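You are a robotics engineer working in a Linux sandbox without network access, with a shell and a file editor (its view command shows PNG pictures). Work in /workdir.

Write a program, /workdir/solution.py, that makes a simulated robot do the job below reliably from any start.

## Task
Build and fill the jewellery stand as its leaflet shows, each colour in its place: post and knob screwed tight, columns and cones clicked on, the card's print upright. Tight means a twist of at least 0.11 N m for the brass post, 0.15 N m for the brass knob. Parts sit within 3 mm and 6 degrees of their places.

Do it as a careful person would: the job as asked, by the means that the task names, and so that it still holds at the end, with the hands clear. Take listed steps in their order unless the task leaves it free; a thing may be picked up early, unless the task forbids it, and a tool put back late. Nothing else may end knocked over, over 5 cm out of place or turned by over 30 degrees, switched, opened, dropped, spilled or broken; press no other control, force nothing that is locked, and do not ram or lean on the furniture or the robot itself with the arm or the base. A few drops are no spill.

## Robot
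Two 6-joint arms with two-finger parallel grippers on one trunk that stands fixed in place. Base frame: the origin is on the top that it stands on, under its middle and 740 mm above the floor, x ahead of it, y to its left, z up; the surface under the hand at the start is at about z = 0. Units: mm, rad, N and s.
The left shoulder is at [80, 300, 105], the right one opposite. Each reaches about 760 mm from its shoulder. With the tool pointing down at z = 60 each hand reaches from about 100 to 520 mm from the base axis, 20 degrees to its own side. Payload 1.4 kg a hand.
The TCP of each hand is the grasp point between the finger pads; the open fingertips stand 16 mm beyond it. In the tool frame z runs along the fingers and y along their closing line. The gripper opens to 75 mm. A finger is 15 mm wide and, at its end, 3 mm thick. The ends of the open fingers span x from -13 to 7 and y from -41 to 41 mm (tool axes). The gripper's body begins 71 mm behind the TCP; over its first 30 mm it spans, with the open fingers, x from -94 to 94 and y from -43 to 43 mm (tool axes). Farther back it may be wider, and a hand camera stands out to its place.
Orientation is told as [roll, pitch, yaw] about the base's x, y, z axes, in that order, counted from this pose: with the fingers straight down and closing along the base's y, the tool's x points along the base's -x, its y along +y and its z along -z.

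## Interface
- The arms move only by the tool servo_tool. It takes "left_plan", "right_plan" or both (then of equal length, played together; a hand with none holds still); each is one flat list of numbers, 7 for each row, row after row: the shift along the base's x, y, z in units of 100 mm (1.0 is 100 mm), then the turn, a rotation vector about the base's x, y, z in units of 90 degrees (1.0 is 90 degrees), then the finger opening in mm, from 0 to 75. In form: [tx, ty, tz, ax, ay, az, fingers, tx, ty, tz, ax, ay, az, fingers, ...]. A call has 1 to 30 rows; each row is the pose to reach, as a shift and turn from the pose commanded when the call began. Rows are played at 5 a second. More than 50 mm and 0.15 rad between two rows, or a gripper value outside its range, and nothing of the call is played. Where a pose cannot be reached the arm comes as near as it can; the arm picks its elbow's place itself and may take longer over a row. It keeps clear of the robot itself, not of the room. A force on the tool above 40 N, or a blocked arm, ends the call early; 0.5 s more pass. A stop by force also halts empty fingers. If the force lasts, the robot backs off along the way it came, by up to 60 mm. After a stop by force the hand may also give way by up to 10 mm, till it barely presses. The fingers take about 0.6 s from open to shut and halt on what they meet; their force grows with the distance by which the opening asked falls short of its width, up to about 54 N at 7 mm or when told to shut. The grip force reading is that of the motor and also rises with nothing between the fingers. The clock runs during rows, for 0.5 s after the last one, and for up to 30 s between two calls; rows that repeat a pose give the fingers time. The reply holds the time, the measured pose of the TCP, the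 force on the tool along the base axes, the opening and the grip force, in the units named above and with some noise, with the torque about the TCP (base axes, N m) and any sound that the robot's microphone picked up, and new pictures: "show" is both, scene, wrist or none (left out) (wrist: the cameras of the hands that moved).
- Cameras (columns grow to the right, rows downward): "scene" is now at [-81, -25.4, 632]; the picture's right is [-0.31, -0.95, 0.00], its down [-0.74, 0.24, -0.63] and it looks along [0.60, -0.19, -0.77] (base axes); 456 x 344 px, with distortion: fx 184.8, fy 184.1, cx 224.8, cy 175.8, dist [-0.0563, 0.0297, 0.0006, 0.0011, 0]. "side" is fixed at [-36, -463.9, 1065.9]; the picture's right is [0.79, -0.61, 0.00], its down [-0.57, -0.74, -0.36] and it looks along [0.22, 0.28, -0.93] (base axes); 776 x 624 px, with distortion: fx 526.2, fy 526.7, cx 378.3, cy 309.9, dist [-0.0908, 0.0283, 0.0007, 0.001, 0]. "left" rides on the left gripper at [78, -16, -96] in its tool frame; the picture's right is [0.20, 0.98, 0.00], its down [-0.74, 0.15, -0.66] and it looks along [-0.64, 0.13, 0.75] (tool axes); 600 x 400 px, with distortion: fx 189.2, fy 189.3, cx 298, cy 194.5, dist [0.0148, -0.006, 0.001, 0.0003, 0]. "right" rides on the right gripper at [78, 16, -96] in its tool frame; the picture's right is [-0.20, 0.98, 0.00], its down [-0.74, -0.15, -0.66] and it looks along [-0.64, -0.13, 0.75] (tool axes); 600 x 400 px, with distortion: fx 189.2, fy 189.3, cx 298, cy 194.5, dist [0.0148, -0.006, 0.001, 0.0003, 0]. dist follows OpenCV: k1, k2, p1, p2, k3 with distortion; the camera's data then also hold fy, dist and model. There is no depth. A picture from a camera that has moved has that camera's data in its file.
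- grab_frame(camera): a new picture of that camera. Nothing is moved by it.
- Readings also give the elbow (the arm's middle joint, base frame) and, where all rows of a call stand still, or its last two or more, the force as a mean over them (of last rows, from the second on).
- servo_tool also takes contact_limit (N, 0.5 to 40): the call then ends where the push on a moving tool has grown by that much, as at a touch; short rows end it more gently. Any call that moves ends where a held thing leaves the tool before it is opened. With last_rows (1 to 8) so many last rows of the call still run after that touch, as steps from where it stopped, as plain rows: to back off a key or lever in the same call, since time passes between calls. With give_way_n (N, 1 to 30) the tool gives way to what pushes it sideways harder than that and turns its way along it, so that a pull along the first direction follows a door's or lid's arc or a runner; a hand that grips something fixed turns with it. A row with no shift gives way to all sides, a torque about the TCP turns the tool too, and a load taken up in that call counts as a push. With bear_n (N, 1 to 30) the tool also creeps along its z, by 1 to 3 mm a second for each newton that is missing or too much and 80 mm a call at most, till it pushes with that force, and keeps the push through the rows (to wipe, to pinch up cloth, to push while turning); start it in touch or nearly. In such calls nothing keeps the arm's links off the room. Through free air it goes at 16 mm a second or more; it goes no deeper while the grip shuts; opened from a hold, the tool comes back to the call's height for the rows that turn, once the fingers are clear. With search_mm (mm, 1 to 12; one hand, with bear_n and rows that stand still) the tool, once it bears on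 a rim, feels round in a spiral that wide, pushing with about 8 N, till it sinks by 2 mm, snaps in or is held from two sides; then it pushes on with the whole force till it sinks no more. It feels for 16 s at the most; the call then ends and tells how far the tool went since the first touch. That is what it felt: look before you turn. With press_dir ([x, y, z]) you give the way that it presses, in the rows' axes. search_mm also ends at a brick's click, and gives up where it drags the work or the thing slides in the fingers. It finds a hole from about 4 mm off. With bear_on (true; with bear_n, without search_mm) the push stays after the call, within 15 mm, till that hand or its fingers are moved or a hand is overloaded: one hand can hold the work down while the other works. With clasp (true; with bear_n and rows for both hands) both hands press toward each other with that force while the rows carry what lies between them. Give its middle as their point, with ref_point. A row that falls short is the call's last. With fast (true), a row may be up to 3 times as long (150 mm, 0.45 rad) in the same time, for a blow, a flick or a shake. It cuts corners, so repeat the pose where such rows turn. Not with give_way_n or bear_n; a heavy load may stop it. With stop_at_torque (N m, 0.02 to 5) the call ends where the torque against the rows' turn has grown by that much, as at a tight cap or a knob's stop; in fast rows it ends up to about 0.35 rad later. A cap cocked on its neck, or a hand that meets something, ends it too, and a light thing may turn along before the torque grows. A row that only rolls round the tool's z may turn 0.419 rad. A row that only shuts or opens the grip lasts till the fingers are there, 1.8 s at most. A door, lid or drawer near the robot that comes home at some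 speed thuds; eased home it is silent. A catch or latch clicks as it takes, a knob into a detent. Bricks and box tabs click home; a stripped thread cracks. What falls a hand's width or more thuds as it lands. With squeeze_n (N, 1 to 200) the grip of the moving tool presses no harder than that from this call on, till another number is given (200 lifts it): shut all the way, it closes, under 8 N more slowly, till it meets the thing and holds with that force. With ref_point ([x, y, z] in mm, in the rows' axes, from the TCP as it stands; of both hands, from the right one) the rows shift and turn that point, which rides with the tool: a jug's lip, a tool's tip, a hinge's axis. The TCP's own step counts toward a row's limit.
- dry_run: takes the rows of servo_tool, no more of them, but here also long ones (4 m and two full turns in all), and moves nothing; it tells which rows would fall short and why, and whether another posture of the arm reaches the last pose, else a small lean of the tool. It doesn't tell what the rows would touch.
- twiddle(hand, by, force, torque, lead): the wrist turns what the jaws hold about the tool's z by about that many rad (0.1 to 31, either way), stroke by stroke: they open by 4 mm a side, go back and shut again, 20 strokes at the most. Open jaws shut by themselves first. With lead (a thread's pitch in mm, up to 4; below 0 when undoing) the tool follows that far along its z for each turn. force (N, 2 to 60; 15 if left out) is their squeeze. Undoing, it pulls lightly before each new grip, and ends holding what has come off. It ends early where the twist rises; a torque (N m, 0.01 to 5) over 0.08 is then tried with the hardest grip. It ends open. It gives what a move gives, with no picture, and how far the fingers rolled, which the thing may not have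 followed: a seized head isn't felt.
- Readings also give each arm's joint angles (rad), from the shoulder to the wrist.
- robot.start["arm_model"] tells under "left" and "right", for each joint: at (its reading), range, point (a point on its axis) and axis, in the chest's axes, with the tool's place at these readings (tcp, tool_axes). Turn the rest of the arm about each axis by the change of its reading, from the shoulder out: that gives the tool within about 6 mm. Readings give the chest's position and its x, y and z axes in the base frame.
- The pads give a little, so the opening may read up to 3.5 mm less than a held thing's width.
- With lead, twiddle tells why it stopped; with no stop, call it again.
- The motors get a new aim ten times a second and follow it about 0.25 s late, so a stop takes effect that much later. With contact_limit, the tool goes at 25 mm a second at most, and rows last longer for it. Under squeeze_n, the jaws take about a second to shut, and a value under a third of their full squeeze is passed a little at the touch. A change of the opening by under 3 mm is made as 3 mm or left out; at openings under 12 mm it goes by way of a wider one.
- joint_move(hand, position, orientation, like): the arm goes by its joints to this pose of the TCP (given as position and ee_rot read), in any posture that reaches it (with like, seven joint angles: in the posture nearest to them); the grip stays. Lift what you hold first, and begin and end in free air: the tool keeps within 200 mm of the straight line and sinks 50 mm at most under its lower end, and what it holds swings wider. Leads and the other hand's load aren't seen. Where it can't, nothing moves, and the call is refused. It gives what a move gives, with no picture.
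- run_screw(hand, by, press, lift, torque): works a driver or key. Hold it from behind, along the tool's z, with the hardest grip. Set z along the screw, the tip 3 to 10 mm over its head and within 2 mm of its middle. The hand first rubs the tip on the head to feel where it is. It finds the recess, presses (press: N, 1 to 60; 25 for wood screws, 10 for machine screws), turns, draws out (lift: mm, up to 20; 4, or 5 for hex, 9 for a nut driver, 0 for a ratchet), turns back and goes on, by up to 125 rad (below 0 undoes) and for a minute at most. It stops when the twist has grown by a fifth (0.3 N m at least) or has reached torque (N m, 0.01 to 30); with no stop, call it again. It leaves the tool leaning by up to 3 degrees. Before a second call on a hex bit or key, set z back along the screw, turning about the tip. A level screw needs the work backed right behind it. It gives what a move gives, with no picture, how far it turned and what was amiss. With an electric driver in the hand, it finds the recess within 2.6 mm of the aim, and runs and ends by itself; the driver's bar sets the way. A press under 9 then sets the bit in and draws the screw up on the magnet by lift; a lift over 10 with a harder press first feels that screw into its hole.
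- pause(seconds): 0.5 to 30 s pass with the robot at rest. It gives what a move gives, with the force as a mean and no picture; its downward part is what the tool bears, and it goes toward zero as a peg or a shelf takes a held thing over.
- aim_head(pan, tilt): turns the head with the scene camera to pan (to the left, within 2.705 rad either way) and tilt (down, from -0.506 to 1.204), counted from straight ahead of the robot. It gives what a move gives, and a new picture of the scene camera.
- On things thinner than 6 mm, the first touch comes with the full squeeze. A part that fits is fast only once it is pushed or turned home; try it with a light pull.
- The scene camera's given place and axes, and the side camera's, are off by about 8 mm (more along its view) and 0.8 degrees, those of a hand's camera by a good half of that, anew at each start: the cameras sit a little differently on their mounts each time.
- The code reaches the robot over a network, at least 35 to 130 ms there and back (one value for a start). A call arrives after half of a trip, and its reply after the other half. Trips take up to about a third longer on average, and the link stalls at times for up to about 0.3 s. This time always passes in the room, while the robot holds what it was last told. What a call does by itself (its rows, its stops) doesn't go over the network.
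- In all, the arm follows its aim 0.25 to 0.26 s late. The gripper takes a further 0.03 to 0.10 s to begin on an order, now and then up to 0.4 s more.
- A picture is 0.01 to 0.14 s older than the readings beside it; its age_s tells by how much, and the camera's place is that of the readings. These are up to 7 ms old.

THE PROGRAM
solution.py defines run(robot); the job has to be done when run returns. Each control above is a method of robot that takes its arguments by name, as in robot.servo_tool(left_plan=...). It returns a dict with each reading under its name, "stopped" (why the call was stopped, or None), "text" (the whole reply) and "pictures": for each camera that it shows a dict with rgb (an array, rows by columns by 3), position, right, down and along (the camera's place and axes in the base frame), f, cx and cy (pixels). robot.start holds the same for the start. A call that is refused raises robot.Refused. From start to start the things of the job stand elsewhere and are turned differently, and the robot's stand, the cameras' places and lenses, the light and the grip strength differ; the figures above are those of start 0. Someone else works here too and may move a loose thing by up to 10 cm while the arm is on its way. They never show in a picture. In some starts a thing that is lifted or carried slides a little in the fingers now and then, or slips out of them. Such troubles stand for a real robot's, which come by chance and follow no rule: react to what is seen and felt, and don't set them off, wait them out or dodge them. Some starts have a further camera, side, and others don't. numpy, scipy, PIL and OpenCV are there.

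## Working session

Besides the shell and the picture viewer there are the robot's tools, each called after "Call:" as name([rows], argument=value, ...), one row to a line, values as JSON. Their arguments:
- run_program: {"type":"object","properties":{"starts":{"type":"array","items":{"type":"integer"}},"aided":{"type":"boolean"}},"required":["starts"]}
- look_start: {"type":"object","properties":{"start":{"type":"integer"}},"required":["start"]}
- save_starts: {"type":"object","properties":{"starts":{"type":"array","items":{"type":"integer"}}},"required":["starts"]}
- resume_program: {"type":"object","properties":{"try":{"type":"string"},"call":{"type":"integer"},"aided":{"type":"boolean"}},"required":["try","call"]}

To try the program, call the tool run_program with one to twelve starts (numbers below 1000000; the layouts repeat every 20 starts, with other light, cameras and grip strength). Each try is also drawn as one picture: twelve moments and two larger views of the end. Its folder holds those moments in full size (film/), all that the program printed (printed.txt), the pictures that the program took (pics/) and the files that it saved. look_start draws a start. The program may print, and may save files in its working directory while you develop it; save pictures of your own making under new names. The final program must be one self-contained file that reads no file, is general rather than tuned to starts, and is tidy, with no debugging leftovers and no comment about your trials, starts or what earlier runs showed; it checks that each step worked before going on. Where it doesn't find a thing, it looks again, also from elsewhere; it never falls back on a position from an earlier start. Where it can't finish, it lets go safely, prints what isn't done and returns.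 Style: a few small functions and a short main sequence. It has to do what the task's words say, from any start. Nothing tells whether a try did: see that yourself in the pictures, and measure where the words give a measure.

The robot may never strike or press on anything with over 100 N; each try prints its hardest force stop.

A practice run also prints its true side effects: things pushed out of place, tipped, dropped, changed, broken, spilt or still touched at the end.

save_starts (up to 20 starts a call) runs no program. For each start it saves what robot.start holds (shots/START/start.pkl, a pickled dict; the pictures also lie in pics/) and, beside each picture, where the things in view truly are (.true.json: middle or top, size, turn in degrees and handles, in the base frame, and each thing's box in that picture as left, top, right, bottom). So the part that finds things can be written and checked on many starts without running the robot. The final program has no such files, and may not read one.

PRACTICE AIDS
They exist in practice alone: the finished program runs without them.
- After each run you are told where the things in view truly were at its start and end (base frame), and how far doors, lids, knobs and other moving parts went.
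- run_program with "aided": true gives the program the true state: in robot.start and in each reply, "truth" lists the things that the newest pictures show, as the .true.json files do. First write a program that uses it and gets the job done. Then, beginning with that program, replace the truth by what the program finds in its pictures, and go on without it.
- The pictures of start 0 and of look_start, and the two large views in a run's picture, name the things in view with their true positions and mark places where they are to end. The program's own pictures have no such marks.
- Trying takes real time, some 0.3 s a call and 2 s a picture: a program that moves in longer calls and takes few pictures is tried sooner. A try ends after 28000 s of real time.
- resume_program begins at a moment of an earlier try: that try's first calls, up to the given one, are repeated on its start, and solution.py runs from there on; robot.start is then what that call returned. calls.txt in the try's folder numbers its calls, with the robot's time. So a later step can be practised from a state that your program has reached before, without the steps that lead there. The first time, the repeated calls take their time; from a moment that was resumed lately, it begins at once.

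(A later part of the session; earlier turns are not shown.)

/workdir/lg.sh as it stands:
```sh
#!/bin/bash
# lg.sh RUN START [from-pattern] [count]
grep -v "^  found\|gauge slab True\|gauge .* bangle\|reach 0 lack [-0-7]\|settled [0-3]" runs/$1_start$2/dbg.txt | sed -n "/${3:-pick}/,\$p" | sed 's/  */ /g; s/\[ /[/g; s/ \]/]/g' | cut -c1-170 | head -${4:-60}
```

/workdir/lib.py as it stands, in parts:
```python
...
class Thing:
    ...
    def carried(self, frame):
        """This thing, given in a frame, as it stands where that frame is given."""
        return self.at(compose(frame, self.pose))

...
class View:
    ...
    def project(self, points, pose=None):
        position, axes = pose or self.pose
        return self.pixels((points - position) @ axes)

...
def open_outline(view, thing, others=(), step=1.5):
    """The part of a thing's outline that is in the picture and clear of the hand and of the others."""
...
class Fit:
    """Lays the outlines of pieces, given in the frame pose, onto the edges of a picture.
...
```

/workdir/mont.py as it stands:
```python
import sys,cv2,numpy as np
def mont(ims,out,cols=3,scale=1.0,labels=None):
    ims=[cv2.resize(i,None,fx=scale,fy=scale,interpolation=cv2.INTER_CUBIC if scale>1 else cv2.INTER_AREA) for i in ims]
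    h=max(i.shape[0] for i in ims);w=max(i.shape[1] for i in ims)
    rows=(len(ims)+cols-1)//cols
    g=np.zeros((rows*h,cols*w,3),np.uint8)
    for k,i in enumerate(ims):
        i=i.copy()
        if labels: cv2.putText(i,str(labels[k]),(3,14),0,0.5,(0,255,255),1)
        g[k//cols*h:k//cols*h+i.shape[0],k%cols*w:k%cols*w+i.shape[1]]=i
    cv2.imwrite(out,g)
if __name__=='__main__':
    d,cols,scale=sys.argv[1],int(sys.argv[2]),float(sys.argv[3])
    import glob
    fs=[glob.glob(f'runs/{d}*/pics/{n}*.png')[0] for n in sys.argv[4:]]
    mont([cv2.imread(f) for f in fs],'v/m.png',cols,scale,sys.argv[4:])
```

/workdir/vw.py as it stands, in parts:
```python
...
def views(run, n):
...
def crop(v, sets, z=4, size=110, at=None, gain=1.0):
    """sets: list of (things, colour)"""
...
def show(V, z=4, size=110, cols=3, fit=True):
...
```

View /workdir/v/m.png

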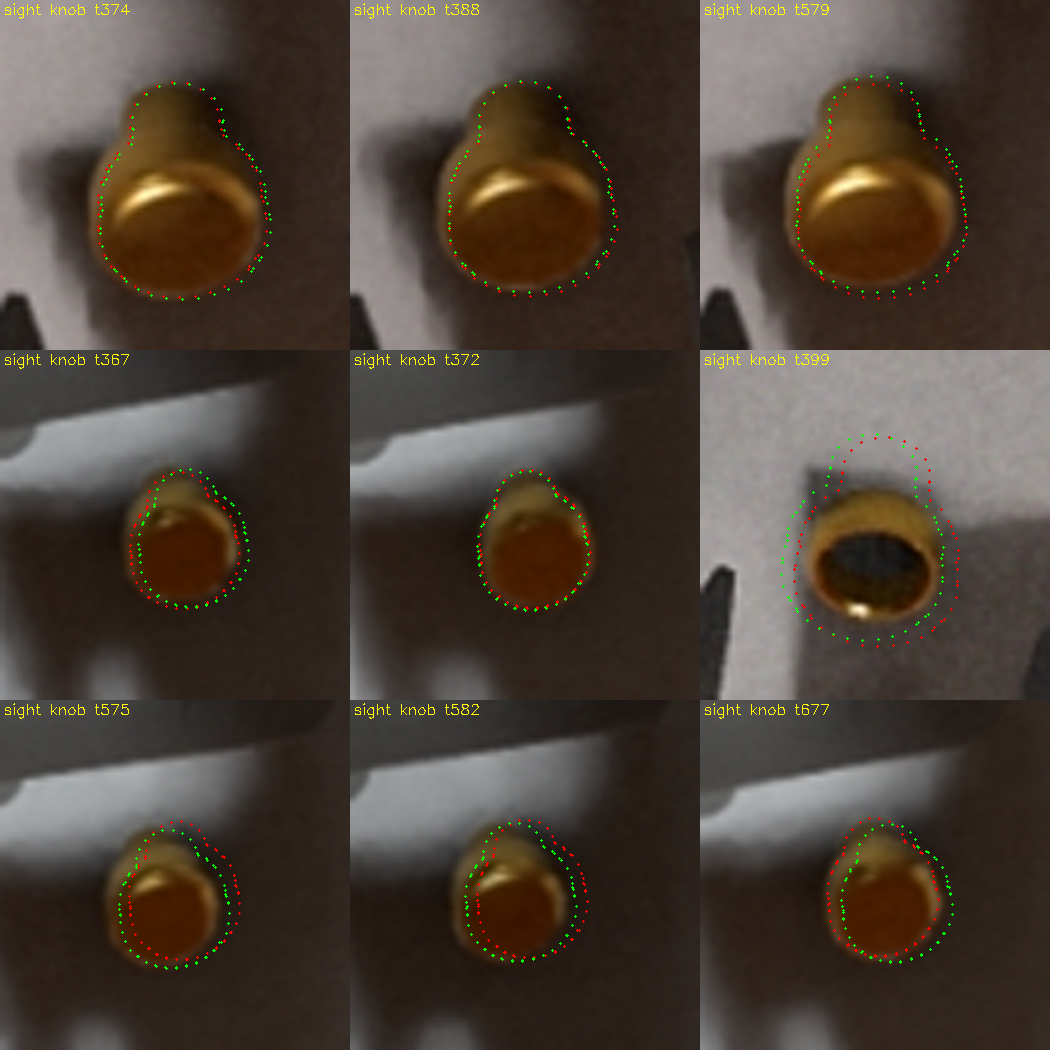

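```bash
cd /workdir; for s in 4 5 12 10; do echo "== $s"; grep -n "placed white\|placed yellow" runs/015_start$s/dbg.txt | cut -c1-120; done; python3 - <<'E'
import vw,cv2,numpy as np
V=[]
for n in (4,12,7):
    W=vw.views('015',n)
    V+=[v for v in W if v.tag=='placed' and 'white' in v.name][:3]
vw.show(V,3,120,3)
E
```

```text
== 4
495:  placed yellow bangle [148] [215] [  0.7   1.6   0.1   0.7 -14.   -0.1]
546:  placed white bangle [8] [10] [ 0.9  0.3  0.   0.  -0.   0. ]
549:  placed white bangle [0] [0] [0. 0. 0. 0. 0. 0.]
552:  placed white bangle [11] [20] [ 0.2  0.5  0.   0.2  0.1 -0. ]
557:  placed white bangle [9] [18] [-1.4  1.1  0.  -0.  -0.1  0. ]
560:  placed white bangle [0] [0] [0. 0. 0. 0. 0. 0.]
563:  placed white bangle [10] [17] [-0.3  0.4  0.   0.   0.  -0. ]
572:  placed white bangle [9] [17] [-1.1  0.7  0.  -0.  -0.1  0. ]
575:  placed white bangle [0] [0] [0. 0. 0. 0. 0. 0.]
578:  placed white bangle [10] [19] [ 0.1  0.3  0.   0.1  0.  -0. ]
629:  placed white bangle [0] [0] [0. 0. 0. 0. 0. 0.]
632:  placed white bangle [8] [16] [ 0.   0.2  0.   0.1  0.  -0. ]
== 5
578:  placed yellow bangle [131] [202] [ -0.6   2.9   0.1   3.2 -21.1  -0.2]
581:  placed yellow bangle [94] [165] [-1.8  2.9 -0.2 -6.1 -6.5  0. ]
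584:  placed yellow bangle [102] [181] [-0.5  2.7 -0.  -8.9 -0.8  0.2]
589:  placed yellow bangle [89] [167] [-1.2  3.1  0.  -4.1 -4.4  0.1]
592:  placed yellow bangle [113] [161] [-2.2  3.2 -0.3 -3.5 -7.6 -0. ]
595:  placed yellow bangle [87] [184] [-1.   2.6  0.1 -7.7  2.4  0.1]
627:  placed yellow bangle [153] [217] [ -0.4   0.7  -0.1   8.  -11.6   0. ]
678:  placed white bangle [0] [0] [0. 0. 0. 0. 0. 0.]
681:  placed white bangle [0] [0] [0. 0. 0. 0. 0. 0.]
684:  placed white bangle [8] [18] [ 1.2 -0.6  0.  -0.  -0.   0. ]
689:  placed white bangle [3] [19] [-1.3  0.8  0.  -0.  -0.1  0. ]
692:  placed white bangle [0] [0] [0. 0. 0. 0. 0. 0.]
695:  placed white bangle [5] [18] [ 0.8 -0.3  0.   0.   0.   0. ]
704:  placed white bangle [2] [23] [-0.6  0.2 -0.  -0.  -0.   0. ]
707:  placed white bangle [0] [0] [0. 0. 0. 0. 0. 0.]
710:  placed white bangle [13] [16] [-0.4 -1.3 -0.1 -0.  -0.1  0. ]
== 12
467:  placed yellow bangle [158] [208] [ -0.5   1.6   0.2  -1.5 -15.6  -0.1]
517:  placed white bangle [0] [0] [0. 0. 0. 0. 0. 0.]
520:  placed white bangle [0] [2] [0. 0. 0. 0. 0. 0.]
523:  placed white bangle [6] [6] [-0.1  0.4  0.   0.1  0.1  0. ]
528:  placed white bangle [3] [4] [-1.   0.7  0.   0.1  0.1  0. ]
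531:  placed white bangle [2] [4] [ 0.2  0.2  0.   0.  -0.   0. ]
534:  placed white bangle [4] [5] [-0.2  0.5  0.   0.1  0.   0. ]
543:  placed white bangle [2] [4] [-0.9  0.6  0.   0.1  0.1 -0. ]
546:  placed white bangle [1] [3] [ 0.1  0.1  0.   0.  -0.   0. ]
549:  placed white bangle [6] [7] [-0.5  0.7  0.   0.1  0.1  0. ]
600:  placed white bangle [0] [2] [ 0.1  0.2  0.   0.  -0.   0. ]
603:  placed white bangle [6] [6] [-0.6  0.7  0.   0.1  0.1  0. ]
== 10
464:  placed yellow bangle [151] [207] [ -1.5   1.6  -0.1  -0.6 -18.2  -0.1]
514:  placed white bangle [0] [0] [0. 0. 0. 0. 0. 0.]
517:  placed white bangle [0] [0] [0. 0. 0. 0. 0. 0.]
520:  placed white bangle [9] [14] [-0.3  0.5  0.   0.1  0.   0. ]
525:  placed white bangle [0] [18] [-1.1  0.7  0.  -0.  -0.   0. ]
528:  placed white bangle [0] [0] [0. 0. 0. 0. 0. 0.]
531:  placed white bangle [15] [24] [ 1.3  1.4  0.1  0.1  0.1 -0. ]
```

View /workdir/v/m.png

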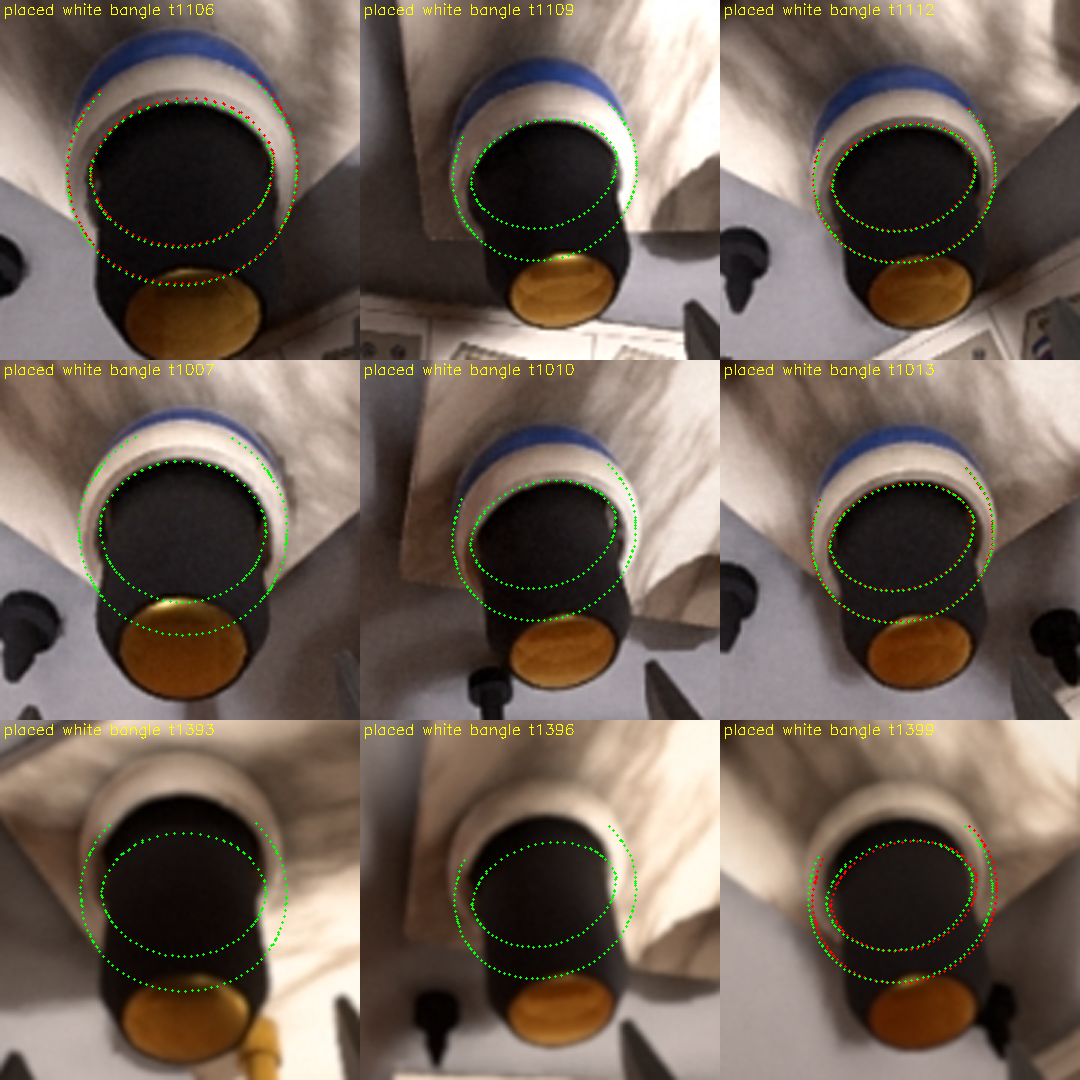

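```bash
cd /workdir; sed -n 790,830p runs/015_start12/dbg.txt | sed 's/  */ /g' | cut -c1-260; echo; sed -n 683,698p runs/015_start10/dbg.txt | sed 's/  */ /g'| cut -c1-200; echo; sed -n 795,826p runs/015_start4/dbg.txt | sed 's/  */ /g'| cut -c1-200; grep -n "out of reach" runs/015_start12/calls.txt | head -3 | cut -c1-600
```

```text
 settled 2 [ 0.3 -0.6 -0.4] [-1.9 1.3 -7.8 -0.2 -2.1 -2.8]
 sink 4.9 6.7 [2.4, 2.0, 1.8]
 sink 1.9 4.3 [-1.0, 1.9, 3.3]
 sink -1.1 -0.2 [-0.3, 0.8, 1.8]
 sink -4.1 -1.6 [-0.8, 0.6, 5.0]
 peck (0, 0) at [ 2. 0.1 -1.6] depth 8.5 felt 3.3 t1553 F[-0.8, 0.6, 5.0] M[-0.01, 0.12, -0.03] w12.4 f58 
 press 15 [-1.4 2.9 -2.3] t1555 F[1.5, 1.1, 11.5] M[0.02, 0.0, -0.01] w12.4 f59 
 press 21 [-2.6 3.1 -3.6] t1557 F[0.9, 0.6, 16.3] M[-0.07, -0.16, -0.03] w12.4 f58 heard: snap
 gauge slab True 326 393 [ 0. 1.7 0.7 9.5 -0.3 3.3]
 placed cone [93] [93] [ 0.2 0. 0.4 0.7 1.3 -0. ]
 reach 0 lack 2 [ 228.9 -428.2 190.7] yaw -0.56 lean 0.15 top 192
pick cone right [ 281.1 -439.9 0.4] cost 1.3 t1566
 reach 0 lack 0 [ 277.6 -438.9 31. ] yaw -0.26 lean 0.40 top 82
 sight cone [105] [111] [-0.4 1. 1.4 -3.9 0.6 -1.5]
 sight cone [107] [111] [-0.6 1.1 0.1 -0.3 -0.7 0.1]
 settled 1 [-0. -1. 0.3] [ 2.9 1.6 -4. 0.2 -1. 1.1]
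 down [2.2 0.5 0.8] t1575 F[0.8, 0.2, 1.2] M[-0.01, 0.05, -0.03] w40.4 f0 
 shut t1577 F[1.0, 0.2, 3.4] M[0.01, 0.09, -0.03] w12.6 f58 
 held [49] [49] [ 0.7 -0.4 -0.3 3.9 3.4 -0.4] [49] [ 1.3 -0.3 -1.2 3.4 -6.1 -0.4] w 12.6
put cone t1579
 reach 0 lack 0 [ 235.9 -235.6 47. ] yaw -0.00 lean 0.39 top 182
 gauge slab True 584 642 [ 0.2 1.2 1.5 6.5 -5.2 0.3]
 held [47] [49] [ 0.7 -0.3 -0.4 2.6 6.8 0. ] [47] [ 1.2 -0.2 -1.2 1.9 5.2 0.1] w 12.6
 gauge slab True 564 623 [-0.6 0.5 1. 6.4 -2. 0.7]
 held [49] [49] [ 0.7 -0.3 -0.4 2. 6.1 0.2] [49] [ 1.2 -0.2 -1.1 1.3 2.4 0.3] w 12.6
 settled 2 [ 0.2 0.5 -0. ] [ -3.1 5.4 -2.8 -15.4 1.1 -3.4]
 sink 4.9 10.5 [-1.4, 1.0, 9.3]
 sink 1.9 10.3 [-2.5, 0.8, 11.9]
 peck (0, 5) at [ 2. 5.4 10.3] depth -3.4 felt 0.0 t1588 F[-2.5, 0.8, 11.9] M[-0.15, 0.13, -0.07] w12.5 f58 
 gauge slab True 588 650 [ 0.5 0.3 1.2 5.3 -3.8 -1. ]
 held [51] [51] [ 0.9 -0.3 -0.5 1.3 4. 0.5] [51] [ 1.5 -0.2 -1.5 0.5 -4.9 0.5] w 12.5
 settled 2 [-0.7 0.3 -0.3] [-5.3 4. -0.2 -5. -2.5 -4.1]
 sink 4.9 7.0 [1.6, 3.1, 1.5]
 sink 1.9 2.1 [0.8, -1.3, 3.0]
 sink -1.1 -0.0 [0.7, 1.7, 2.6]
 sink -4.1 -1.7 [0.7, -1.7, 4.4]
 peck (0, 0) at [ 2.6 0.6 -1.7] depth 8.6 felt 3.4 t1596 F[0.7, -1.7, 4.4] M[-0.05, 0.12, 0.04] w12.5 f58 
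 STOP t1598 F[0.6, 1.6, 8.3] M[-0.04, -0.08, 0.01] w12.5 f58 right hand out of reach, approached as far as the arm can: row 7 (row 7: the arm would meet the robot's body; short by 4.0 mm and 0.017 rad)
TROUBLE Trouble('the arm fell short') t1599
 reach 0 lack 0 [ 207.5 -282.3 196. ] yaw 0.24 lean 0.30 top 198
 gauge slab True 796 951 [ 0.8 -0.3 0.4 -1.6 -0.7 5.8]

 sink -1.1 -0.6 [-1.6, 1.0, 1.8]
 sink -4.1 -1.6 [-0.5, 1.8, 4.7]
 peck (1.5, 0) at [ 1.8 -0.3 -1.6] depth 8.5 felt 3.1 t1133 F[-0.5, 1.8, 4.7] M[-0.01, 0.02, -0.01] w12.4 f55 
 press 15 [ 0.2 1.5 -2.1] t1135 F[1.4, 1.3, 11.2] M[0.01, -0.04, -0.04] w12.4 f55 
 press 21 [-0.2 2. -3.1] t1136 F[0.6, 0.9, 17.0] M[0.14, -0.04, 0.01] w12.4 f55 heard: snap
 gauge slab True 319 388 [ 0.1 0.8 0.4 5.6 -0.7 -0.7]
 placed cone [97] [99] [ 0.3 0. 0.4 3. -0.9 -0. ]
 reach 1 lack 1 [ 117.1 -380.4 111.6] yaw -1.11 lean 0.02 top 155
pick cone right [ 124.9 -368.1 3.1] cost 4.6 t1147
TROUBLE Trouble('the arm finds no way') t1147
 reach 0 lack -15 [ 237.3 -269.1 177. ] yaw 0.25 lean 0.30 top 175
 gauge slab True 744 907 [-0.1 -0.7 0.1 0.7 0.6 1.9]
 reach 1 lack -15 [ 115.2 -378.4 111.6] yaw -1.11 lean 0.02 top 114
pick cone right [ 125.7 -367.1 3.4] cost 4.6 t1177
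TROUBLE Trouble('the arm finds no way') t1177
 reach 0 lack -15 [ 237.3 -269.4 177. ] yaw 0.24 lean 0.30 top 175

 sink -4.1 -1.8 [0.7, -1.3, 4.4]
 peck (-1.5, 0) at [ 1.3 -0.5 -1.8] depth 8.7 felt 3.1 t1617 F[0.7, -1.3, 4.4] M[-0.04, 0.05, 0.05] w12.4 f51 
 press 15 [ 1.2 -0.6 -2.8] t1619 F[-0.2, 0.2, 10.8] M[0.06, 0.02, 0.03] w12.4 f51 
 press 21 [ 0.6 -1.4 -4.2] t1621 F[1.4, 0.7, 14.5] M[-0.05, 0.0, 0.04] w12.4 f50 heard: snap
 gauge slab True 352 455 [ 0.1 -0.2 0.5 6.9 -2.2 -4.3]
 placed cone [107] [109] [-0.1 -0. 1.3 2.9 -2.5 -0.1]
 reach 2 lack 1 [ 139. -343.7 100.7] yaw -0.15 lean -0.11 top 160
pick cone right [ 119.3 -328.9 2.9] cost 6.8 t1629
TROUBLE Trouble('the arm finds no way') t1629
 reach 0 lack -12 [ 231.5 -273.6 201. ] yaw 0.22 lean 0.30 top 206
 gauge slab True 640 829 [ 0.2 -1.6 -0.4 -1.1 1.8 -1.8]
 reach 2 lack -10 [ 139. -343.7 100.7] yaw -0.15 lean -0.11 top 102
pick cone right [ 119.3 -328.9 2.9] cost 6.8 t1642
TROUBLE Trouble('the arm finds no way') t1642
 reach 0 lack -11 [ 231.6 -273.8 201. ] yaw 0.22 lean 0.30 top 206
 gauge slab True 650 833 [ 0.5 -0.2 0. -0.1 0.3 0.4]
 reach 2 lack -10 [ 139. -343.7 100.7] yaw -0.15 lean -0.11 top 102
pick cone right [ 119.3 -328.9 2.9] cost 6.8 t1656
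TROUBLE Trouble('the arm finds no way') t1656
 reach 0 lack -10 [ 231.7 -273.9 201. ] yaw 0.22 lean 0.30 top 206
 gauge slab True 652 823 [-0. -1. -0.1 -0.5 1. -2.5]
 reach 2 lack -10 [ 139. -343.7 100.7] yaw -0.15 lean -0.11 top 102
pick cone right [ 119.3 -328.9 2.9] cost 6.8 t1670
TROUBLE Trouble('the arm finds no way') t1670
FAILED cone the arm finds no way
 reach 0 lack -10 [ 200.5 -518.8 215. ] yaw -1.00 lean 0.50 top 222
 reach 2 lack -10 [ 139. -343.7 100.7] yaw -0.15 lean -0.11 top 102
pick cone right [ 119.3 -328.9 2.9] cost 5.9 t1684
TROUBLE Trouble('the arm finds no way') t1684
 reach 0 lack -8 [ 231.7 -274.1 201. ] yaw 0.22 lean 0.30 top 206
 gauge slab True 644 831 [ 0.1 -0. -0. 0.6 0.1 -0.9]
 reach 2 lack -10 [ 139. -343.7 100.7] yaw -0.15 lean -0.11 top 102
```

```bash
cd /workdir; ./lg.sh 015 8 "pick post" 8;  ./lg.sh 015 9 "pick post" 8; grep -h "found holder" runs/015_start{8,9}/dbg.txt | cut -c1-150; python3 - <<'E'
import vw,cv2,numpy as np
V=[]
for n in (8,9):
    W=vw.views('015',n)
    V+=[v for v in W if v.tag=='sight' and 'holder' in v.name][:3]
vw.show(V,1.5 and 2,180,3)
E
```

```text
pick post right [360.3 -660.4 10.4] cost 1.2 t91
 sight holder [95 67 79] [161 97 87] [-0.4 1.5 -0.2 -2.3 -3.6 -8.4]
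 sight holder [105 83 95] [173 104 102] [-0.4 -0.2 0.7 -3.9 1.2 2.7]
 settled 4 [-2. -2.1 1.7] [-2.4 -9.3 12. -10. 0.2 -1.9]
 down [2.1 -0.6 2.6] t104 F[-4.2, 3.6, -1.3] M[-0.09, 0.04, 0.04] w50.0 f0 
 shut t106 F[-2.3, 2.0, 0.0] M[0.0, 0.01, 0.03] w20.7 f51 
 held [83] [105] [-0.3 -0.7 -1.3 -2. 2.7 1.9] [81] [-0.6 -0.6 -4.2 -4.7 28. 3.] w 20.7
put post t108
pick post right [355.6 -698.1 11.] cost 1.8 t92
 sight holder [85 51 62] [141 105 73] [-0.5 -1.1 0.8 -10.1 5.1 -6.4]
 sight holder [79 46 64] [143 111 75] [-0.9 -0.2 0.4 -5. 0.2 -1.]
 settled 4 [-3. 1.8 -2.1] [-0.5 -4.4 -9. 1.9 -0. -2.7]
 down [-0.6 0.7 -1.7] t104 F[4.9, -5.7, 3.0] M[0.07, -0.01, -0.04] w49.9 f0 
 shut t106 F[4.2, -5.4, 2.4] M[0.08, 0.0, 0.0] w20.9 f58 
 held [55] [115] [0.2 -0.4 -0.4 2.5 3.2 -1.] [54] [0.4 -0.3 -1.6 1.4 4.6 -0.5] w 20.9
put post t107
  found holder [ 328.4 -655.8   -0.6] [(111, 0.79, 0), (92, 0.75, 3), (65, 0.74, 3), (44, 0.76, 4)]
  found holder [ 330.  -683.3   -0.7] [(82, 0.72, 0), (54, 0.65, 7), (35, 0.63, 2)]
```

View /workdir/v/m.png

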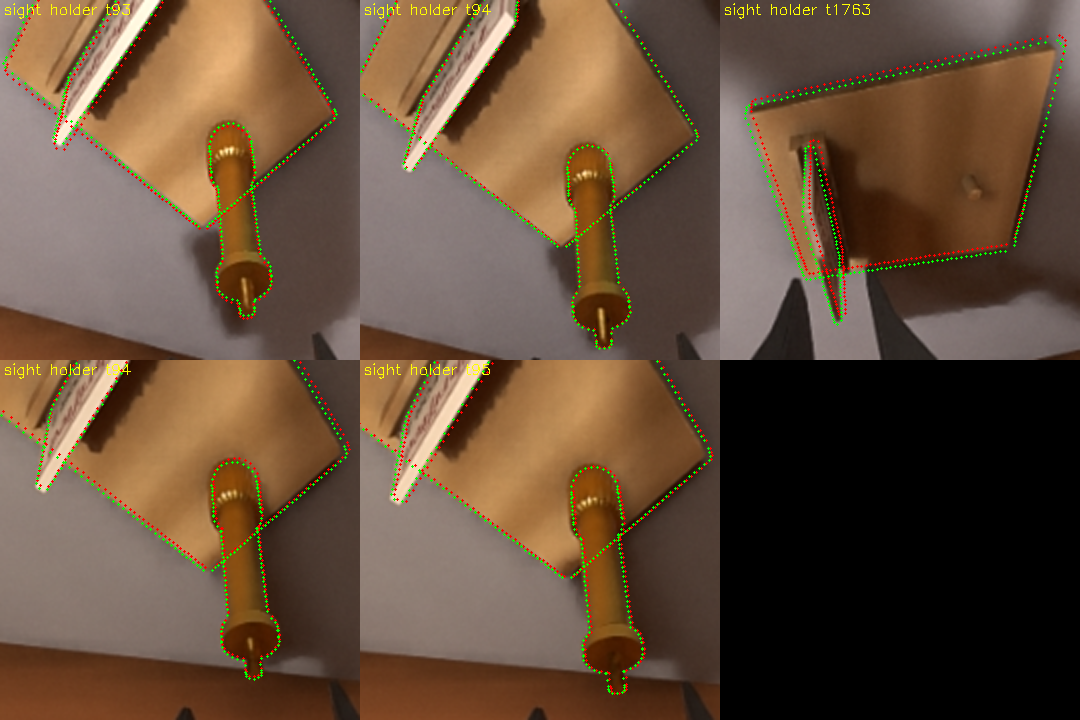

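```bash
cd /workdir; ./lg.sh 015 8 "put post" 62 | grep -v "sink\|held\|gauge" | tail -42; echo;  ./lg.sh 015 9 "put post" 50 | grep -v "sink\|gauge" | head -24;  python3 - <<'E'
import vw,cv2,numpy as np
V=[]
W=[v for v in vw.views('015',8) if v.tag=='placed' and 'post' in v.name]; V+=[W[0]]+W[-6:-3]
W=[v for v in vw.views('015',9) if v.tag=='placed' and 'post' in v.name]; V+=W[:4]
vw.show(V,2,150,4)
E
```

```text
put post t108
 peck (0, 5) at [-0.8 6.8 11.9] depth -2.5 felt 0.0 t118 F[-3.5, 2.1, 6.6] M[-0.07, 0.15, -0.09] w20.7 f51 
 settled 4 [0.1 -0.7 0.7] [-1.1 -4.6 -4.4 -9.7 -1.9 0.5]
 peck (0, 0) at [-0.1 0.3 8.5] depth 0.9 felt 2.5 t128 F[-0.5, -0.2, 7.1] M[-0.04, 0.17, -0.02] w20.7 f51 
 settled 4 [-0.3 2.6 0.6] [3. -3.5 0.1 -13.2 -1.4 0.9]
 peck (-1.5, 0) at [1.3 1.7 8.8] depth 0.6 felt 2.5 t137 F[-0.4, 1.6, 8.5] M[-0.03, 0.18, 0.01] w20.7 f51 
 peck (1.5, 0) at [0.5 -0.1 9.1] depth 0.3 felt 2.5 t143 F[-1.9, 0.5, 6.2] M[-0.05, 0.17, -0.03] w20.7 f51 
 settled 4 [-1.2 0.3 0.2] [0.2 -5. -7.3 -5.5 0. -1.8]
 peck (0, 1.5) at [-1.4 -0.1 9.1] depth 0.3 felt 2.5 t153 F[0.4, -2.4, 6.2] M[-0.01, 0.15, 0.03] w20.7 f51 
 settled 4 [0.4 0.2 -0.9] [-1.5 -8.8 -4.2 -9.1 -2.2 -3.3]
 peck (0, -1.5) at [3.8 -3.2 9.1] depth 0.3 felt 2.5 t163 F[-0.6, 0.1, 6.7] M[-0.08, 0.18, 0.0] w20.7 f51 
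 settled 4 [1.4 0.3 -1.3] [2.9 -7.8 -6.8 -5.4 0.7 -2.5]
 peck (0, 0) at [-0.3 2.1 9.] depth 0.4 felt 2.5 t173 F[-0.9, 1.0, 5.3] M[-0.03, 0.17, 0.01] w20.7 f51 
 settled 4 [-0.2 0.4 1.4] [-2.7 -2.6 -6.2 -9.9 2. -3.3]
 peck (-3, 0) at [-2.4 -1.4 9.] depth 0.4 felt 2.5 t182 F[-1.1, -1.5, 6.3] M[-0.02, 0.18, 0.0] w20.7 f50 
 peck (3, 0) at [4. 1.1 9.5] depth -0.1 felt 2.5 t189 F[0.4, -0.2, 7.0] M[-0.06, 0.19, 0.03] w20.7 f51 
 settled 4 [-0.3 -1.9 1.1] [-0.7 -2.5 -2.3 -9.3 -0.2 -3.3]
 peck (-1.5, 2) at [-3. 2.9 -3.4] depth 12.8 felt 2.5 t203 F[-1.4, -1.4, 3.6] M[-0.08, 0.15, 0.03] w20.7 f51 
 placed post [94] [159] [0.1 -0.3 -8.2 3.1 -9.4 -0.1]
tighten post 0 34 t207
 placed post [1] [165] [-0. 0. 0.3 -0.6 -0.3 -0.]
 stroke [-1.1 4.6 -0.6] 3.28 t223 F[3.6, 0.7, 1.6] M[0.04, -0.01, 0.03] w21.2 f26 
 twist 43 t227 F[-0.5, 1.1, 0.0] M[0.01, -0.02, 0.06] w20.9 f50 
 placed post [1] [165] [0. -0. -0.4 0.2 0.4 -0.]
 stroke [0.8 1.7 -0.9] 3.29 t245 F[4.2, 0.7, 2.1] M[0.02, 0.02, 0.03] w21.4 f24 
 twist 41 t248 F[-1.2, 0.6, -0.8] M[0.03, -0.07, 0.08] w21.1 f49 
 placed post [0] [164] [0. 0. -0.4 -0.6 0.3 0.]

put post t107
 held [87] [138] [-0.3 -0.7 -0.7 -3.9 5.1 3.] [85] [0.1 -0.6 -1.1 -4. 0.4 3.] w 20.9
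 held [79] [140] [0. -0.7 -0.9 -3.1 13.1 2.6] [77] [0.6 -0.6 -1.6 -2.7 6.6 2.3] w 20.9
 settled 4 [0.7 0.3 -0.7] [0.7 -3.1 0.3 -18.4 1.7 -0.4]
 peck (0, 5) at [4.8 5.6 10.7] depth -1.3 felt 0.0 t121 F[-2.4, -1.9, 6.9] M[-0.06, 0.19, 0.04] w20.9 f58 
 held [94] [142] [-0.2 -0.6 -1.1 -3.2 56.7 2.7] [93] [-1.2 -0.8 -0.2 -3.8 72.5 3.4] w 20.9
 settled 4 [-1.1 1.1 -0.4] [1.8 0.6 -7.4 -2. -4. -1.2]
 peck (0, 0) at [4.9 2.1 9.6] depth -0.2 felt 1.3 t130 F[0.7, -0.5, 7.8] M[0.01, 0.19, -0.04] w20.9 f58 
 held [77] [143] [0.6 -0.4 -0.8 12. 66.4 -6.9] [82] [-0.3 -0.5 -0.6 9.1 103.9 -5.4] w 20.9
 settled 4 [0.8 -0.5 -1.2] [6.7 -8.9 -6.9 -12.4 2.6 3.7]
 peck (-1.5, 0) at [6.4 0. 9.3] depth 0.1 felt 1.3 t141 F[-0.3, 0.4, 7.8] M[-0.08, 0.2, 0.03] w20.7 f58 
 held [77] [139] [0.5 -0.8 -2.2 16.5 32. -8.7] [77] [2.1 -0.4 -3.9 17.3 18.5 -9.5] w 20.7
 settled 4 [-0.9 1.3 0.9] [5.6 -4.5 -3.7 -15.9 -0.4 0.7]
 peck (1.5, 0) at [2.3 0.5 -1.5] depth 10.9 felt 1.3 t153 F[-0.7, 1.3, 5.4] M[-0.03, 0.2, -0.06] w20.7 f58 
 placed post [94] [157] [1.5 -0.6 -8.8 10.7 -6.2 -0.]
tighten post 0 34 t158
 placed post [1] [168] [0. 0. -0.5 -0.3 0.5 0.]
 stroke [2. 0.9 -0.9] 3.29 t176 F[3.5, 1.4, 0.5] M[0.0, 0.05, 0.05] w21.1 f27 
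 twist 53 t180 F[-2.6, 0.8, 0.1] M[0.01, -0.02, 0.07] w20.9 f56 
 placed post [13] [137] [0.3 0.3 -5.5 -0.9 8.6 0.2]
TROUBLE Trouble('the fingers have not got the post') t194
 placed post [4] [125] [-0.3 0. 1.4 0.3 -2.3 0.]
 placed post [4] [147] [-0.2 -0.1 0.5 0.9 -1.4 0.]
 placed post [4] [129] [-0.3 0.1 -2.3 -0.9 -3.1 0.]
```

View /workdir/v/m.png

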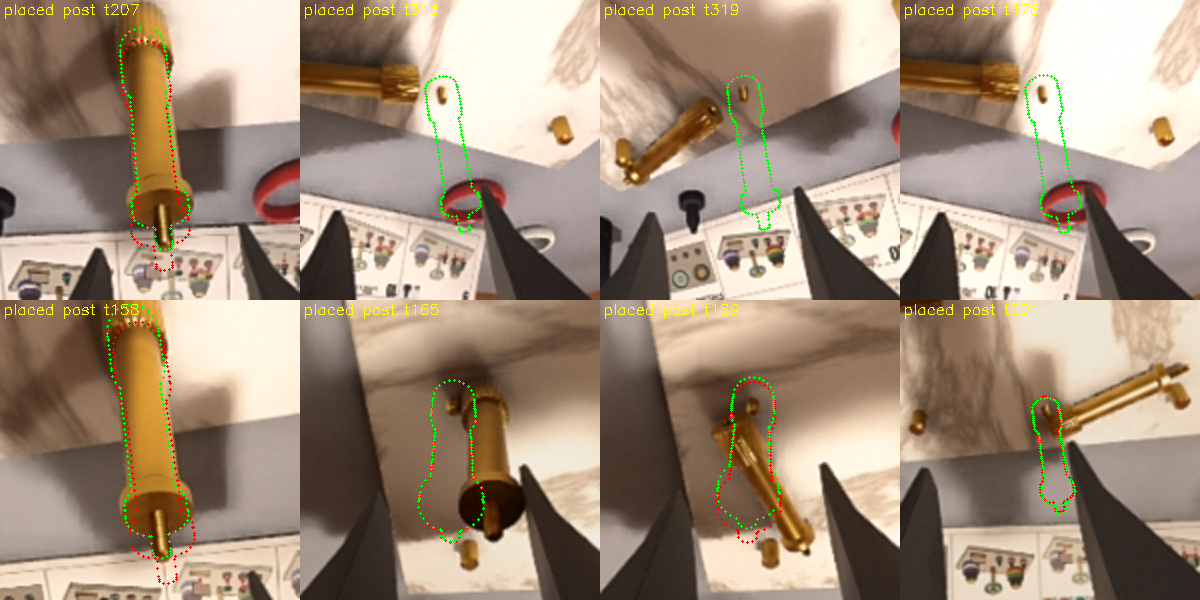

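```bash
cd /workdir; ./lg.sh 015 8 "put post" 62 | grep "held" | head -5; python3 - <<'E'
import vw,cv2,numpy as np
from lib import *
from mont import mont
ims=[]
for n in (8,9):
    W=[v for v in vw.views('015',n) if v.tag=='held' and 'post' in v.name]
    for v in W[:4]:
        k=v.k; f=Fit(v,k['pieces'],k['pose'],k['doubt'],k['others'])
        sets=[([p.carried(k['pose']) for p in k['pieces']],(0,0,255)),([p.carried(f.pose) for p in k['pieces']],(0,255,0)),([o for o in k['others'] if o.name=='peg'],(255,0,0))]
        ims.append(vw.crop(v,sets,2,150))
mont(ims,'v/m.png',4,1,['']*8)
E
```

```text
 held [68] [130] [-0.1 -0.7 0.1 4. 0.4 -0.7] [65] [-0.7 -0.8 0.6 3.4 7.4 -0.4] w 20.7
 held [75] [129] [-0.4 -0.7 0.2 1. -7.8 0.5] [80] [-1. -0.8 0.6 0.4 -1.3 0.9] w 20.7
 held [82] [129] [0.1 -0.7 0.4 2.3 -8.6 0.] [81] [-0.1 -0.7 0.6 2.2 -6.9 0.1] w 20.7
 held [73] [130] [-0. -0.7 -0. 2.3 11.9 0.] [71] [-0.6 -0.8 0.3 1.5 19.8 0.4] w 20.7
 held [85] [136] [0.3 -0.4 -0.3 1.7 31.2 -0.2] [83] [-0.2 -0.6 0.1 0.5 39.1 0.6] w 20.7
```

View /workdir/v/m.png

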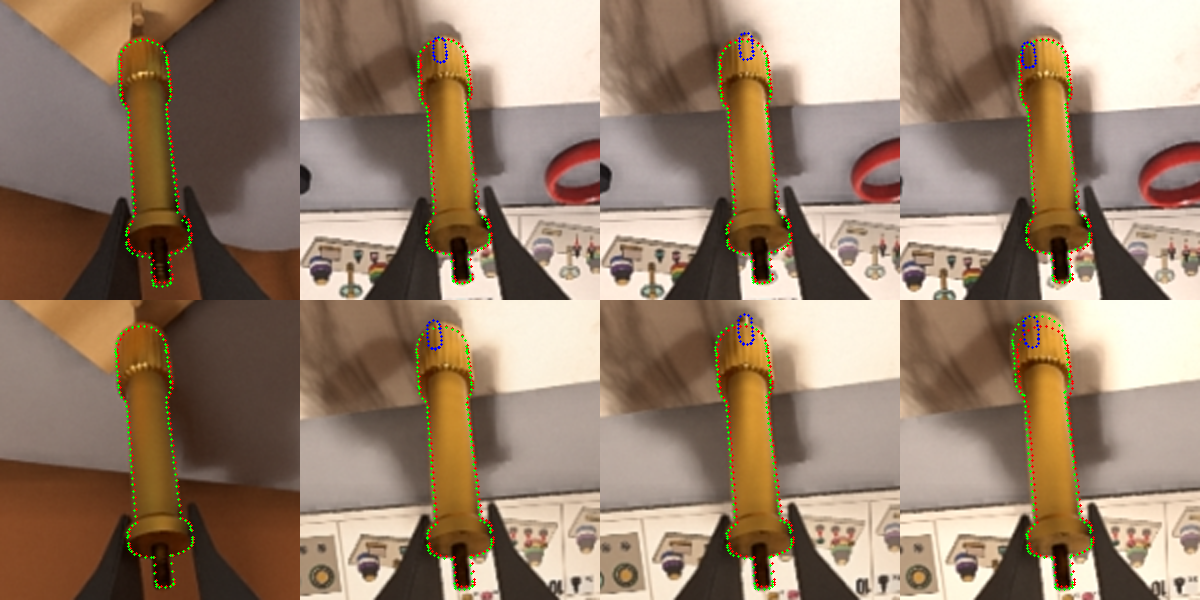

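```bash
cd /workdir; python3 - <<'E'
import re,glob
res={}
for f in sorted(glob.glob('runs/01[45]_start*/dbg.txt')):
    name=None
    for l in open(f):
        if l.startswith('put '): name=l.split()[1]; res.setdefault(name,[]).append([f[5:8]+'/'+f.split('start')[1].split('/')[0]])
        m=re.match(r'  peck (\(.*?\)) at \[(.*?)\] depth (\S+) felt (\S+)',l)
        if m: a=[float(x) for x in m[2].split()]; res[name][-1].append('%.1f,%.1f:%.0f'%(a[0],a[1],float(m[3])) if len(res[name][-1])>1 else 'd%.1f'%float(m[3]))
for n in ('post','dish','knob','column','cone','card'):
    print(n)
    for r in res[n]: print('  ',' '.join(r)[:170])
E
```

```text
post
   014/0
   015/10 d-1.7 2.5,-0.7:8
   015/11 d-1.0 5.2,-0.0:7
   015/12 d-0.6 4.1,-0.5:8
   015/13 d-2.6 -1.4,-0.5:1 -5.4,0.2:0 0.1,0.8:-1 -0.2,-0.1:-0 0.3,-0.6:-1 -0.2,1.0:-0 -3.7,-1.1:-0 3.1,0.2:-0 -0.3,1.8:-1 -0.1,-2.1:-0 3.3,1.5:-0 -5.0,-2.0:-0 -4.7,0.9:-0 4
   015/13 d1.1 -0.1,0.3:-0 -2.8,-1.1:-1 3.6,-0.8:7
   015/4 d-1.0 2.4,-0.6:9
   015/5 d-1.5 -2.8,1.2:0 -2.5,0.4:0 -1.0,0.6:0 -0.3,2.3:0 -3.5,-2.7:0 1.3,0.6:0 -4.0,-0.4:0 3.0,-0.2:8
   015/6 d-0.7 3.3,-0.0:7
   015/7 d-2.0 3.0,-0.8:0 -1.4,-2.4:0 4.4,0.0:5
   015/8 d-2.5 -0.1,0.3:1 1.3,1.7:1 0.5,-0.1:0 -1.4,-0.1:0 3.8,-3.2:0 -0.3,2.1:0 -2.4,-1.4:0 4.0,1.1:-0 -3.0,2.9:13
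   015/9 d-1.3 4.9,2.1:-0 6.4,0.0:0 2.3,0.5:11
dish
   014/0
   014/0
   014/0
   015/10 d3.4 -0.9,-0.2:-0 -2.7,0.6:0 -0.9,0.4:0 -0.0,1.8:0 -0.3,-0.7:0 1.3,0.8:14
   015/11 d-1.1 -0.4,0.1:1 -2.6,1.2:1 1.4,0.2:15
   015/12 d-2.1 -1.5,-0.8:0 -2.9,-0.0:0 1.5,0.1:15
   015/13 d-1.8 -0.8,0.9:0 -0.3,0.7:13
   015/4 d-1.6 0.7,0.8:15
   015/5 d-0.7 -0.3,-0.8:-1 -2.9,-0.3:-0 1.8,0.2:14
   015/6 d0.2 -1.8,-0.1:0 -2.3,-0.5:0 2.0,-0.0:15
   015/7 d3.0 -2.8,0.7:-0 -3.4,0.1:-1 1.8,0.3:14
knob
   015/11
   015/11 d8.0 0.7,-0.0:4
   015/12 d0.0 1.2,-0.6:5
   015/13 d-0.0 -0.9,0.3:0 -1.5,-0.7:1 2.8,-0.5:5
   015/4 d-0.1 -1.2,-0.6:1 1.6,-0.7:6
   015/5 d1.3 -0.4,-0.2:0 -2.1,0.8:1 2.2,-0.1:5
   015/7 d11.3 -1.8,0.3:1 -2.2,0.3:2 2.0,-0.0:-1 -1.2,1.5:2 0.2,-1.5:-3 0.9,-0.2:4
column
   014/1
   014/1
   015/10 d-1.9 0.2,0.4:19
   015/10 d-1.6 1.1,0.3:19
   015/11 d-1.9 0.2,0.4:19
   015/11 d-1.8 0.1,-0.3:19
   015/12 d-1.7 -0.4,-0.4:7 -0.4,0.2:19
   015/12 d-1.6 0.3,0.2:19
   015/13 d-2.2 0.3,0.1:19
   015/13 d-1.7 0.5,-0.2:19
   015/4 d-1.3 -1.4,1.0:19
   015/4 d-1.1 -1.5,-0.5:19
   015/5 d-1.4 0.1,-0.1:18
   015/5 d-1.3 1.1,0.0:19
   015/6 d-1.3 -0.6,0.7:18
   015/6 d-1.2 0.4,0.8:19
   015/7 d-1.2 -0.9,-0.2:19
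   015/7 d-1.5 1.3,-0.6:19
   015/8 d-2.2 0.5,0.1:19
   015/8 d-2.2 -1.0,-0.2:2 -0.2,-0.4:2 7.9,1.2:-0 0.7,1.0:3 1.8,-1.1:4 1.3,0.2:5 2.0,-0.5:5 2.0,-0.3:5 1.8,0.7:19
   015/9 d-4.0 6.2,0.0:-0 3.3,1.0:0 8.0,0.9:-0 0.9,1.1:0 3.0,-1.1:0 3.0,0.9:-0 1.9,0.7:0 10.3,0.9:-0 3.6,2.2:-0 6.5,-1.0:0 8.8,2.3:-0 0.6,-1.1:0 -1.0,-2.5:-0 11.7,0.1:-1
   015/9 d-3.8 0.6,0.9:-0 -1.4,0.8:-1 -0.2,0.3:-0 1.7,1.2:-0 0.0,-1.4:-0 -3.4,0.6:-0 -3.8,-0.5:-0 2.1,0.9:0 -2.3,2.8:-0 -1.2,-1.9:0 1.7,1.8:-0 -4.2,-1.7:-0 -7.0,0.8:-0 2.2,-
   015/9 d-4.1 -1.0,-1.3:0 0.0,0.6:-0 1.5,-0.5:-0 -2.3,0.9:-0 0.2,-1.6:-0 0.6,-0.2:-0 -3.6,-0.2:0 2.0,-0.1:0 -1.0,3.0:-0 1.9,-1.9:0 0.2,2.0:0 -4.3,-1.8:0 -2.7,0.5:0 5.8,0.4:
   015/9 d-3.7 -0.1,0.0:0 -2.6,-0.4:-0 0.2,0.6:-1 -1.2,2.9:-0 -1.4,-2.2:-0 1.1,2.0:-0 -4.4,0.2:-1 1.9,-0.3:-0 -1.9,2.0:-0 0.6,-1.6:-0 1.1,3.7:-0 -1.3,-0.5:-0 -4.7,0.8:-0 4.5
   015/9 d-2.3 0.8,0.2:18
cone
   014/2
   015/10 d-3.1 1.2,0.2:8
   015/10 d-3.1 0.8,-0.1:2 -1.3,0.1:-1 1.8,-0.3:8
   015/11 d-3.5 0.8,0.3:8
   015/11 d-3.5 0.6,0.2:2 -1.0,-0.4:-0 1.3,0.2:9
   015/11 d-3.1 -1.0,-0.8:0 -0.2,1.3:0 2.2,-0.3:9
   015/12 d-4.5 2.0,-0.6:9
   015/12 d-3.3 2.0,0.1:8
   015/12 d-3.4 2.6,0.6:9
   015/12 d-3.5 3.0,0.5:2
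   015/12 d-3.1 2.5,-0.2:8
   015/12 d-3.2 2.2,-0.3:8
   015/13 d-1.7 1.7,0.3:9
   015/13 d-2.0 1.7,0.1:9
   015/13 d-1.1 1.4,-0.1:7
   015/4 d-3.1 -1.8,-1.0:0 1.3,-0.5:9
   015/5 d-3.2 1.2,0.0:8
   015/5 d-3.4 -1.4,-0.5:-0 -4.6,-1.5:0 2.2,0.0:9
   015/5 d-2.8 2.8,-0.4:8
   015/5 d-3.0 2.9,0.1:9
   015/5 d-3.0 3.1,-0.5:8
   015/5 d-2.7 3.2,-0.1:8
   015/6 d3.8 -6.0,1.9:0 -5.5,3.3:1 9.7,-1.7:1 11.2,-3.6:0 10.2,-7.7:0 11.5,-6.2:0 10.8,-6.5:0 12.5,-4.2:0 11.9,-4.0:1 11.3,-7.0:0 13.1,-1.7:0 10.0,-8.4:-0 5.3,-12.8:1 11.2,
   015/6 d-3.5 0.6,0.5:8
   015/6 d-3.2 2.5,0.6:9
   015/6 d-2.6 1.7,-0.1:8
   015/6 d-2.8 2.0,-0.2:9
   015/6 d-2.5 1.8,-0.2:8
   015/6 d-2.8 1.8,0.1:9
   015/8 d-3.3 1.1,-0.3:2
   015/8 d-3.8 -4.0,-0.6:0 -2.4,-0.4:0 2.1,0.1:9
   015/8 d-2.7 -1.6,0.2:-0 1.2,-0.1:8
card
   014/2
   014/3
   014/3
   014/3
   014/3
   014/3
   014/3
   014/3
   015/11 d-0.4 -0.4,-1.3:12
   015/5 d1.0 -1.3,-0.5:3 -3.5,-3.3:-0 2.5,-0.7:4 -0.0,2.9:-0 -0.4,-1.1:4 0.3,-0.0:12
   015/8 d-1.3 -0.7,-1.3:4 -1.9,-0.7:4 2.2,-0.3:5 -0.7,-1.1:4 -0.6,-5.0:0 -0.2,0.1:4 -3.6,-0.5:4 1.2,-3.4:-0 -1.1,-0.2:4 2.6,-0.8:5 1.4,1.9:0 -0.9,-1.3:4 -5.7,-0.2:4 4.7,-0.
   015/8 d-1.0 0.2,-0.1:12
```

```bash
cd /workdir; for s in 6 7; do grep -n -B6 "TROUBLE Trouble('the base is not" runs/015_start$s/dbg.txt | sed 's/  */ /g' | cut -c1-130 | head -16; done; python3 - <<'E'
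import vw,cv2,numpy as np
from lib import *
from mont import mont
ims=[]
for n in (6,7):
    W=[v for v in vw.views('015',n) if v.tag=='gauge' and v.name=='slab' and v.t>500]
    for v in (W[0],W[-1]):
        k=v.k
        im=cv2.cvtColor(v.picture['rgb'],cv2.COLOR_RGB2BGR).copy()
        th=[p.carried(k['pose']) for p in k['pieces']]
        for t in th:
            for a in v.project(open_outline(v,t,th+k['others'],3)[0]): cv2.circle(im,tuple(np.round(a).astype(int)),1,(0,0,255),-1)
        ims.append(im)
mont(ims,'v/m.png',2,1,['']*4)
E
```

```text
509- sink 3.5 3.9 [-0.5, -0.7, 2.3]
510- sink 0.5 1.4 [-0.4, -1.8, 2.0]
511- sink -2.5 -1.2 [1.1, 1.0, 3.6]
512- sink -5.5 -1.3 [2.0, 0.0, 6.3]
513- laid [-0.4 -0.1 -1.3] t973 F[2.0, 0.0, 6.3] M[-0.01, 0.17, 0.05] w68.6 f54 
514- gauge slab False 131 317 [-1.9 -0.8 -0.2 -6.8 5.4 -2.2]
515:TROUBLE Trouble('the base is not where it was') t975
--
545- sink 3.5 4.2 [0.0, -0.1, 1.8]
546- sink 0.5 0.7 [-0.4, -0.1, 1.2]
547- sink -2.5 -0.9 [-1.6, -0.1, 3.8]
548- sink -5.5 -1.1 [1.4, -0.5, 6.7]
549- laid [-0.9 0.1 -1.1] t1022 F[1.4, -0.5, 6.7] M[0.07, 0.19, 0.01] w68.4 f54 
550- gauge slab False 147 344 [-1.6 -0.1 -0.7 -6. 3.9 -2.7]
551:TROUBLE Trouble('the base is not where it was') t1024
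--
513- sink 0.5 3.2 [0.4, -0.8, 2.3]
514- sink -2.5 -0.3 [0.0, -0.3, 1.5]
515- sink -5.5 -1.7 [1.0, -0.9, 3.8]
516- sink -8.5 -1.9 [1.4, -1.3, 6.6]
517- laid [ 1. -0.8 -1.9] t1051 F[1.4, -1.3, 6.6] M[0.08, 0.18, 0.02] w68.4 f50 
518- gauge slab False 155 357 [-0.3 -0.9 0.1 -2. 1.9 2.3]
519:TROUBLE Trouble('the base is not where it was') t1053
--
551- sink 3.5 4.2 [2.7, -1.0, 0.0]
552- sink 0.5 2.1 [4.7, -2.1, -0.3]
553- sink -2.5 -1.8 [-0.4, -0.6, 3.1]
554- sink -5.5 -2.0 [-0.8, -1.0, 4.9]
555- laid [-0.6 -0.3 -2. ] t1104 F[-0.8, -1.0, 4.9] M[0.09, 0.09, -0.03] w68.4 f50 
556- gauge slab False 164 366 [ 0.6 -0.4 0.3 -2.9 0.4 -2.2]
557:TROUBLE Trouble('the base is not where it was') t1105
--
```

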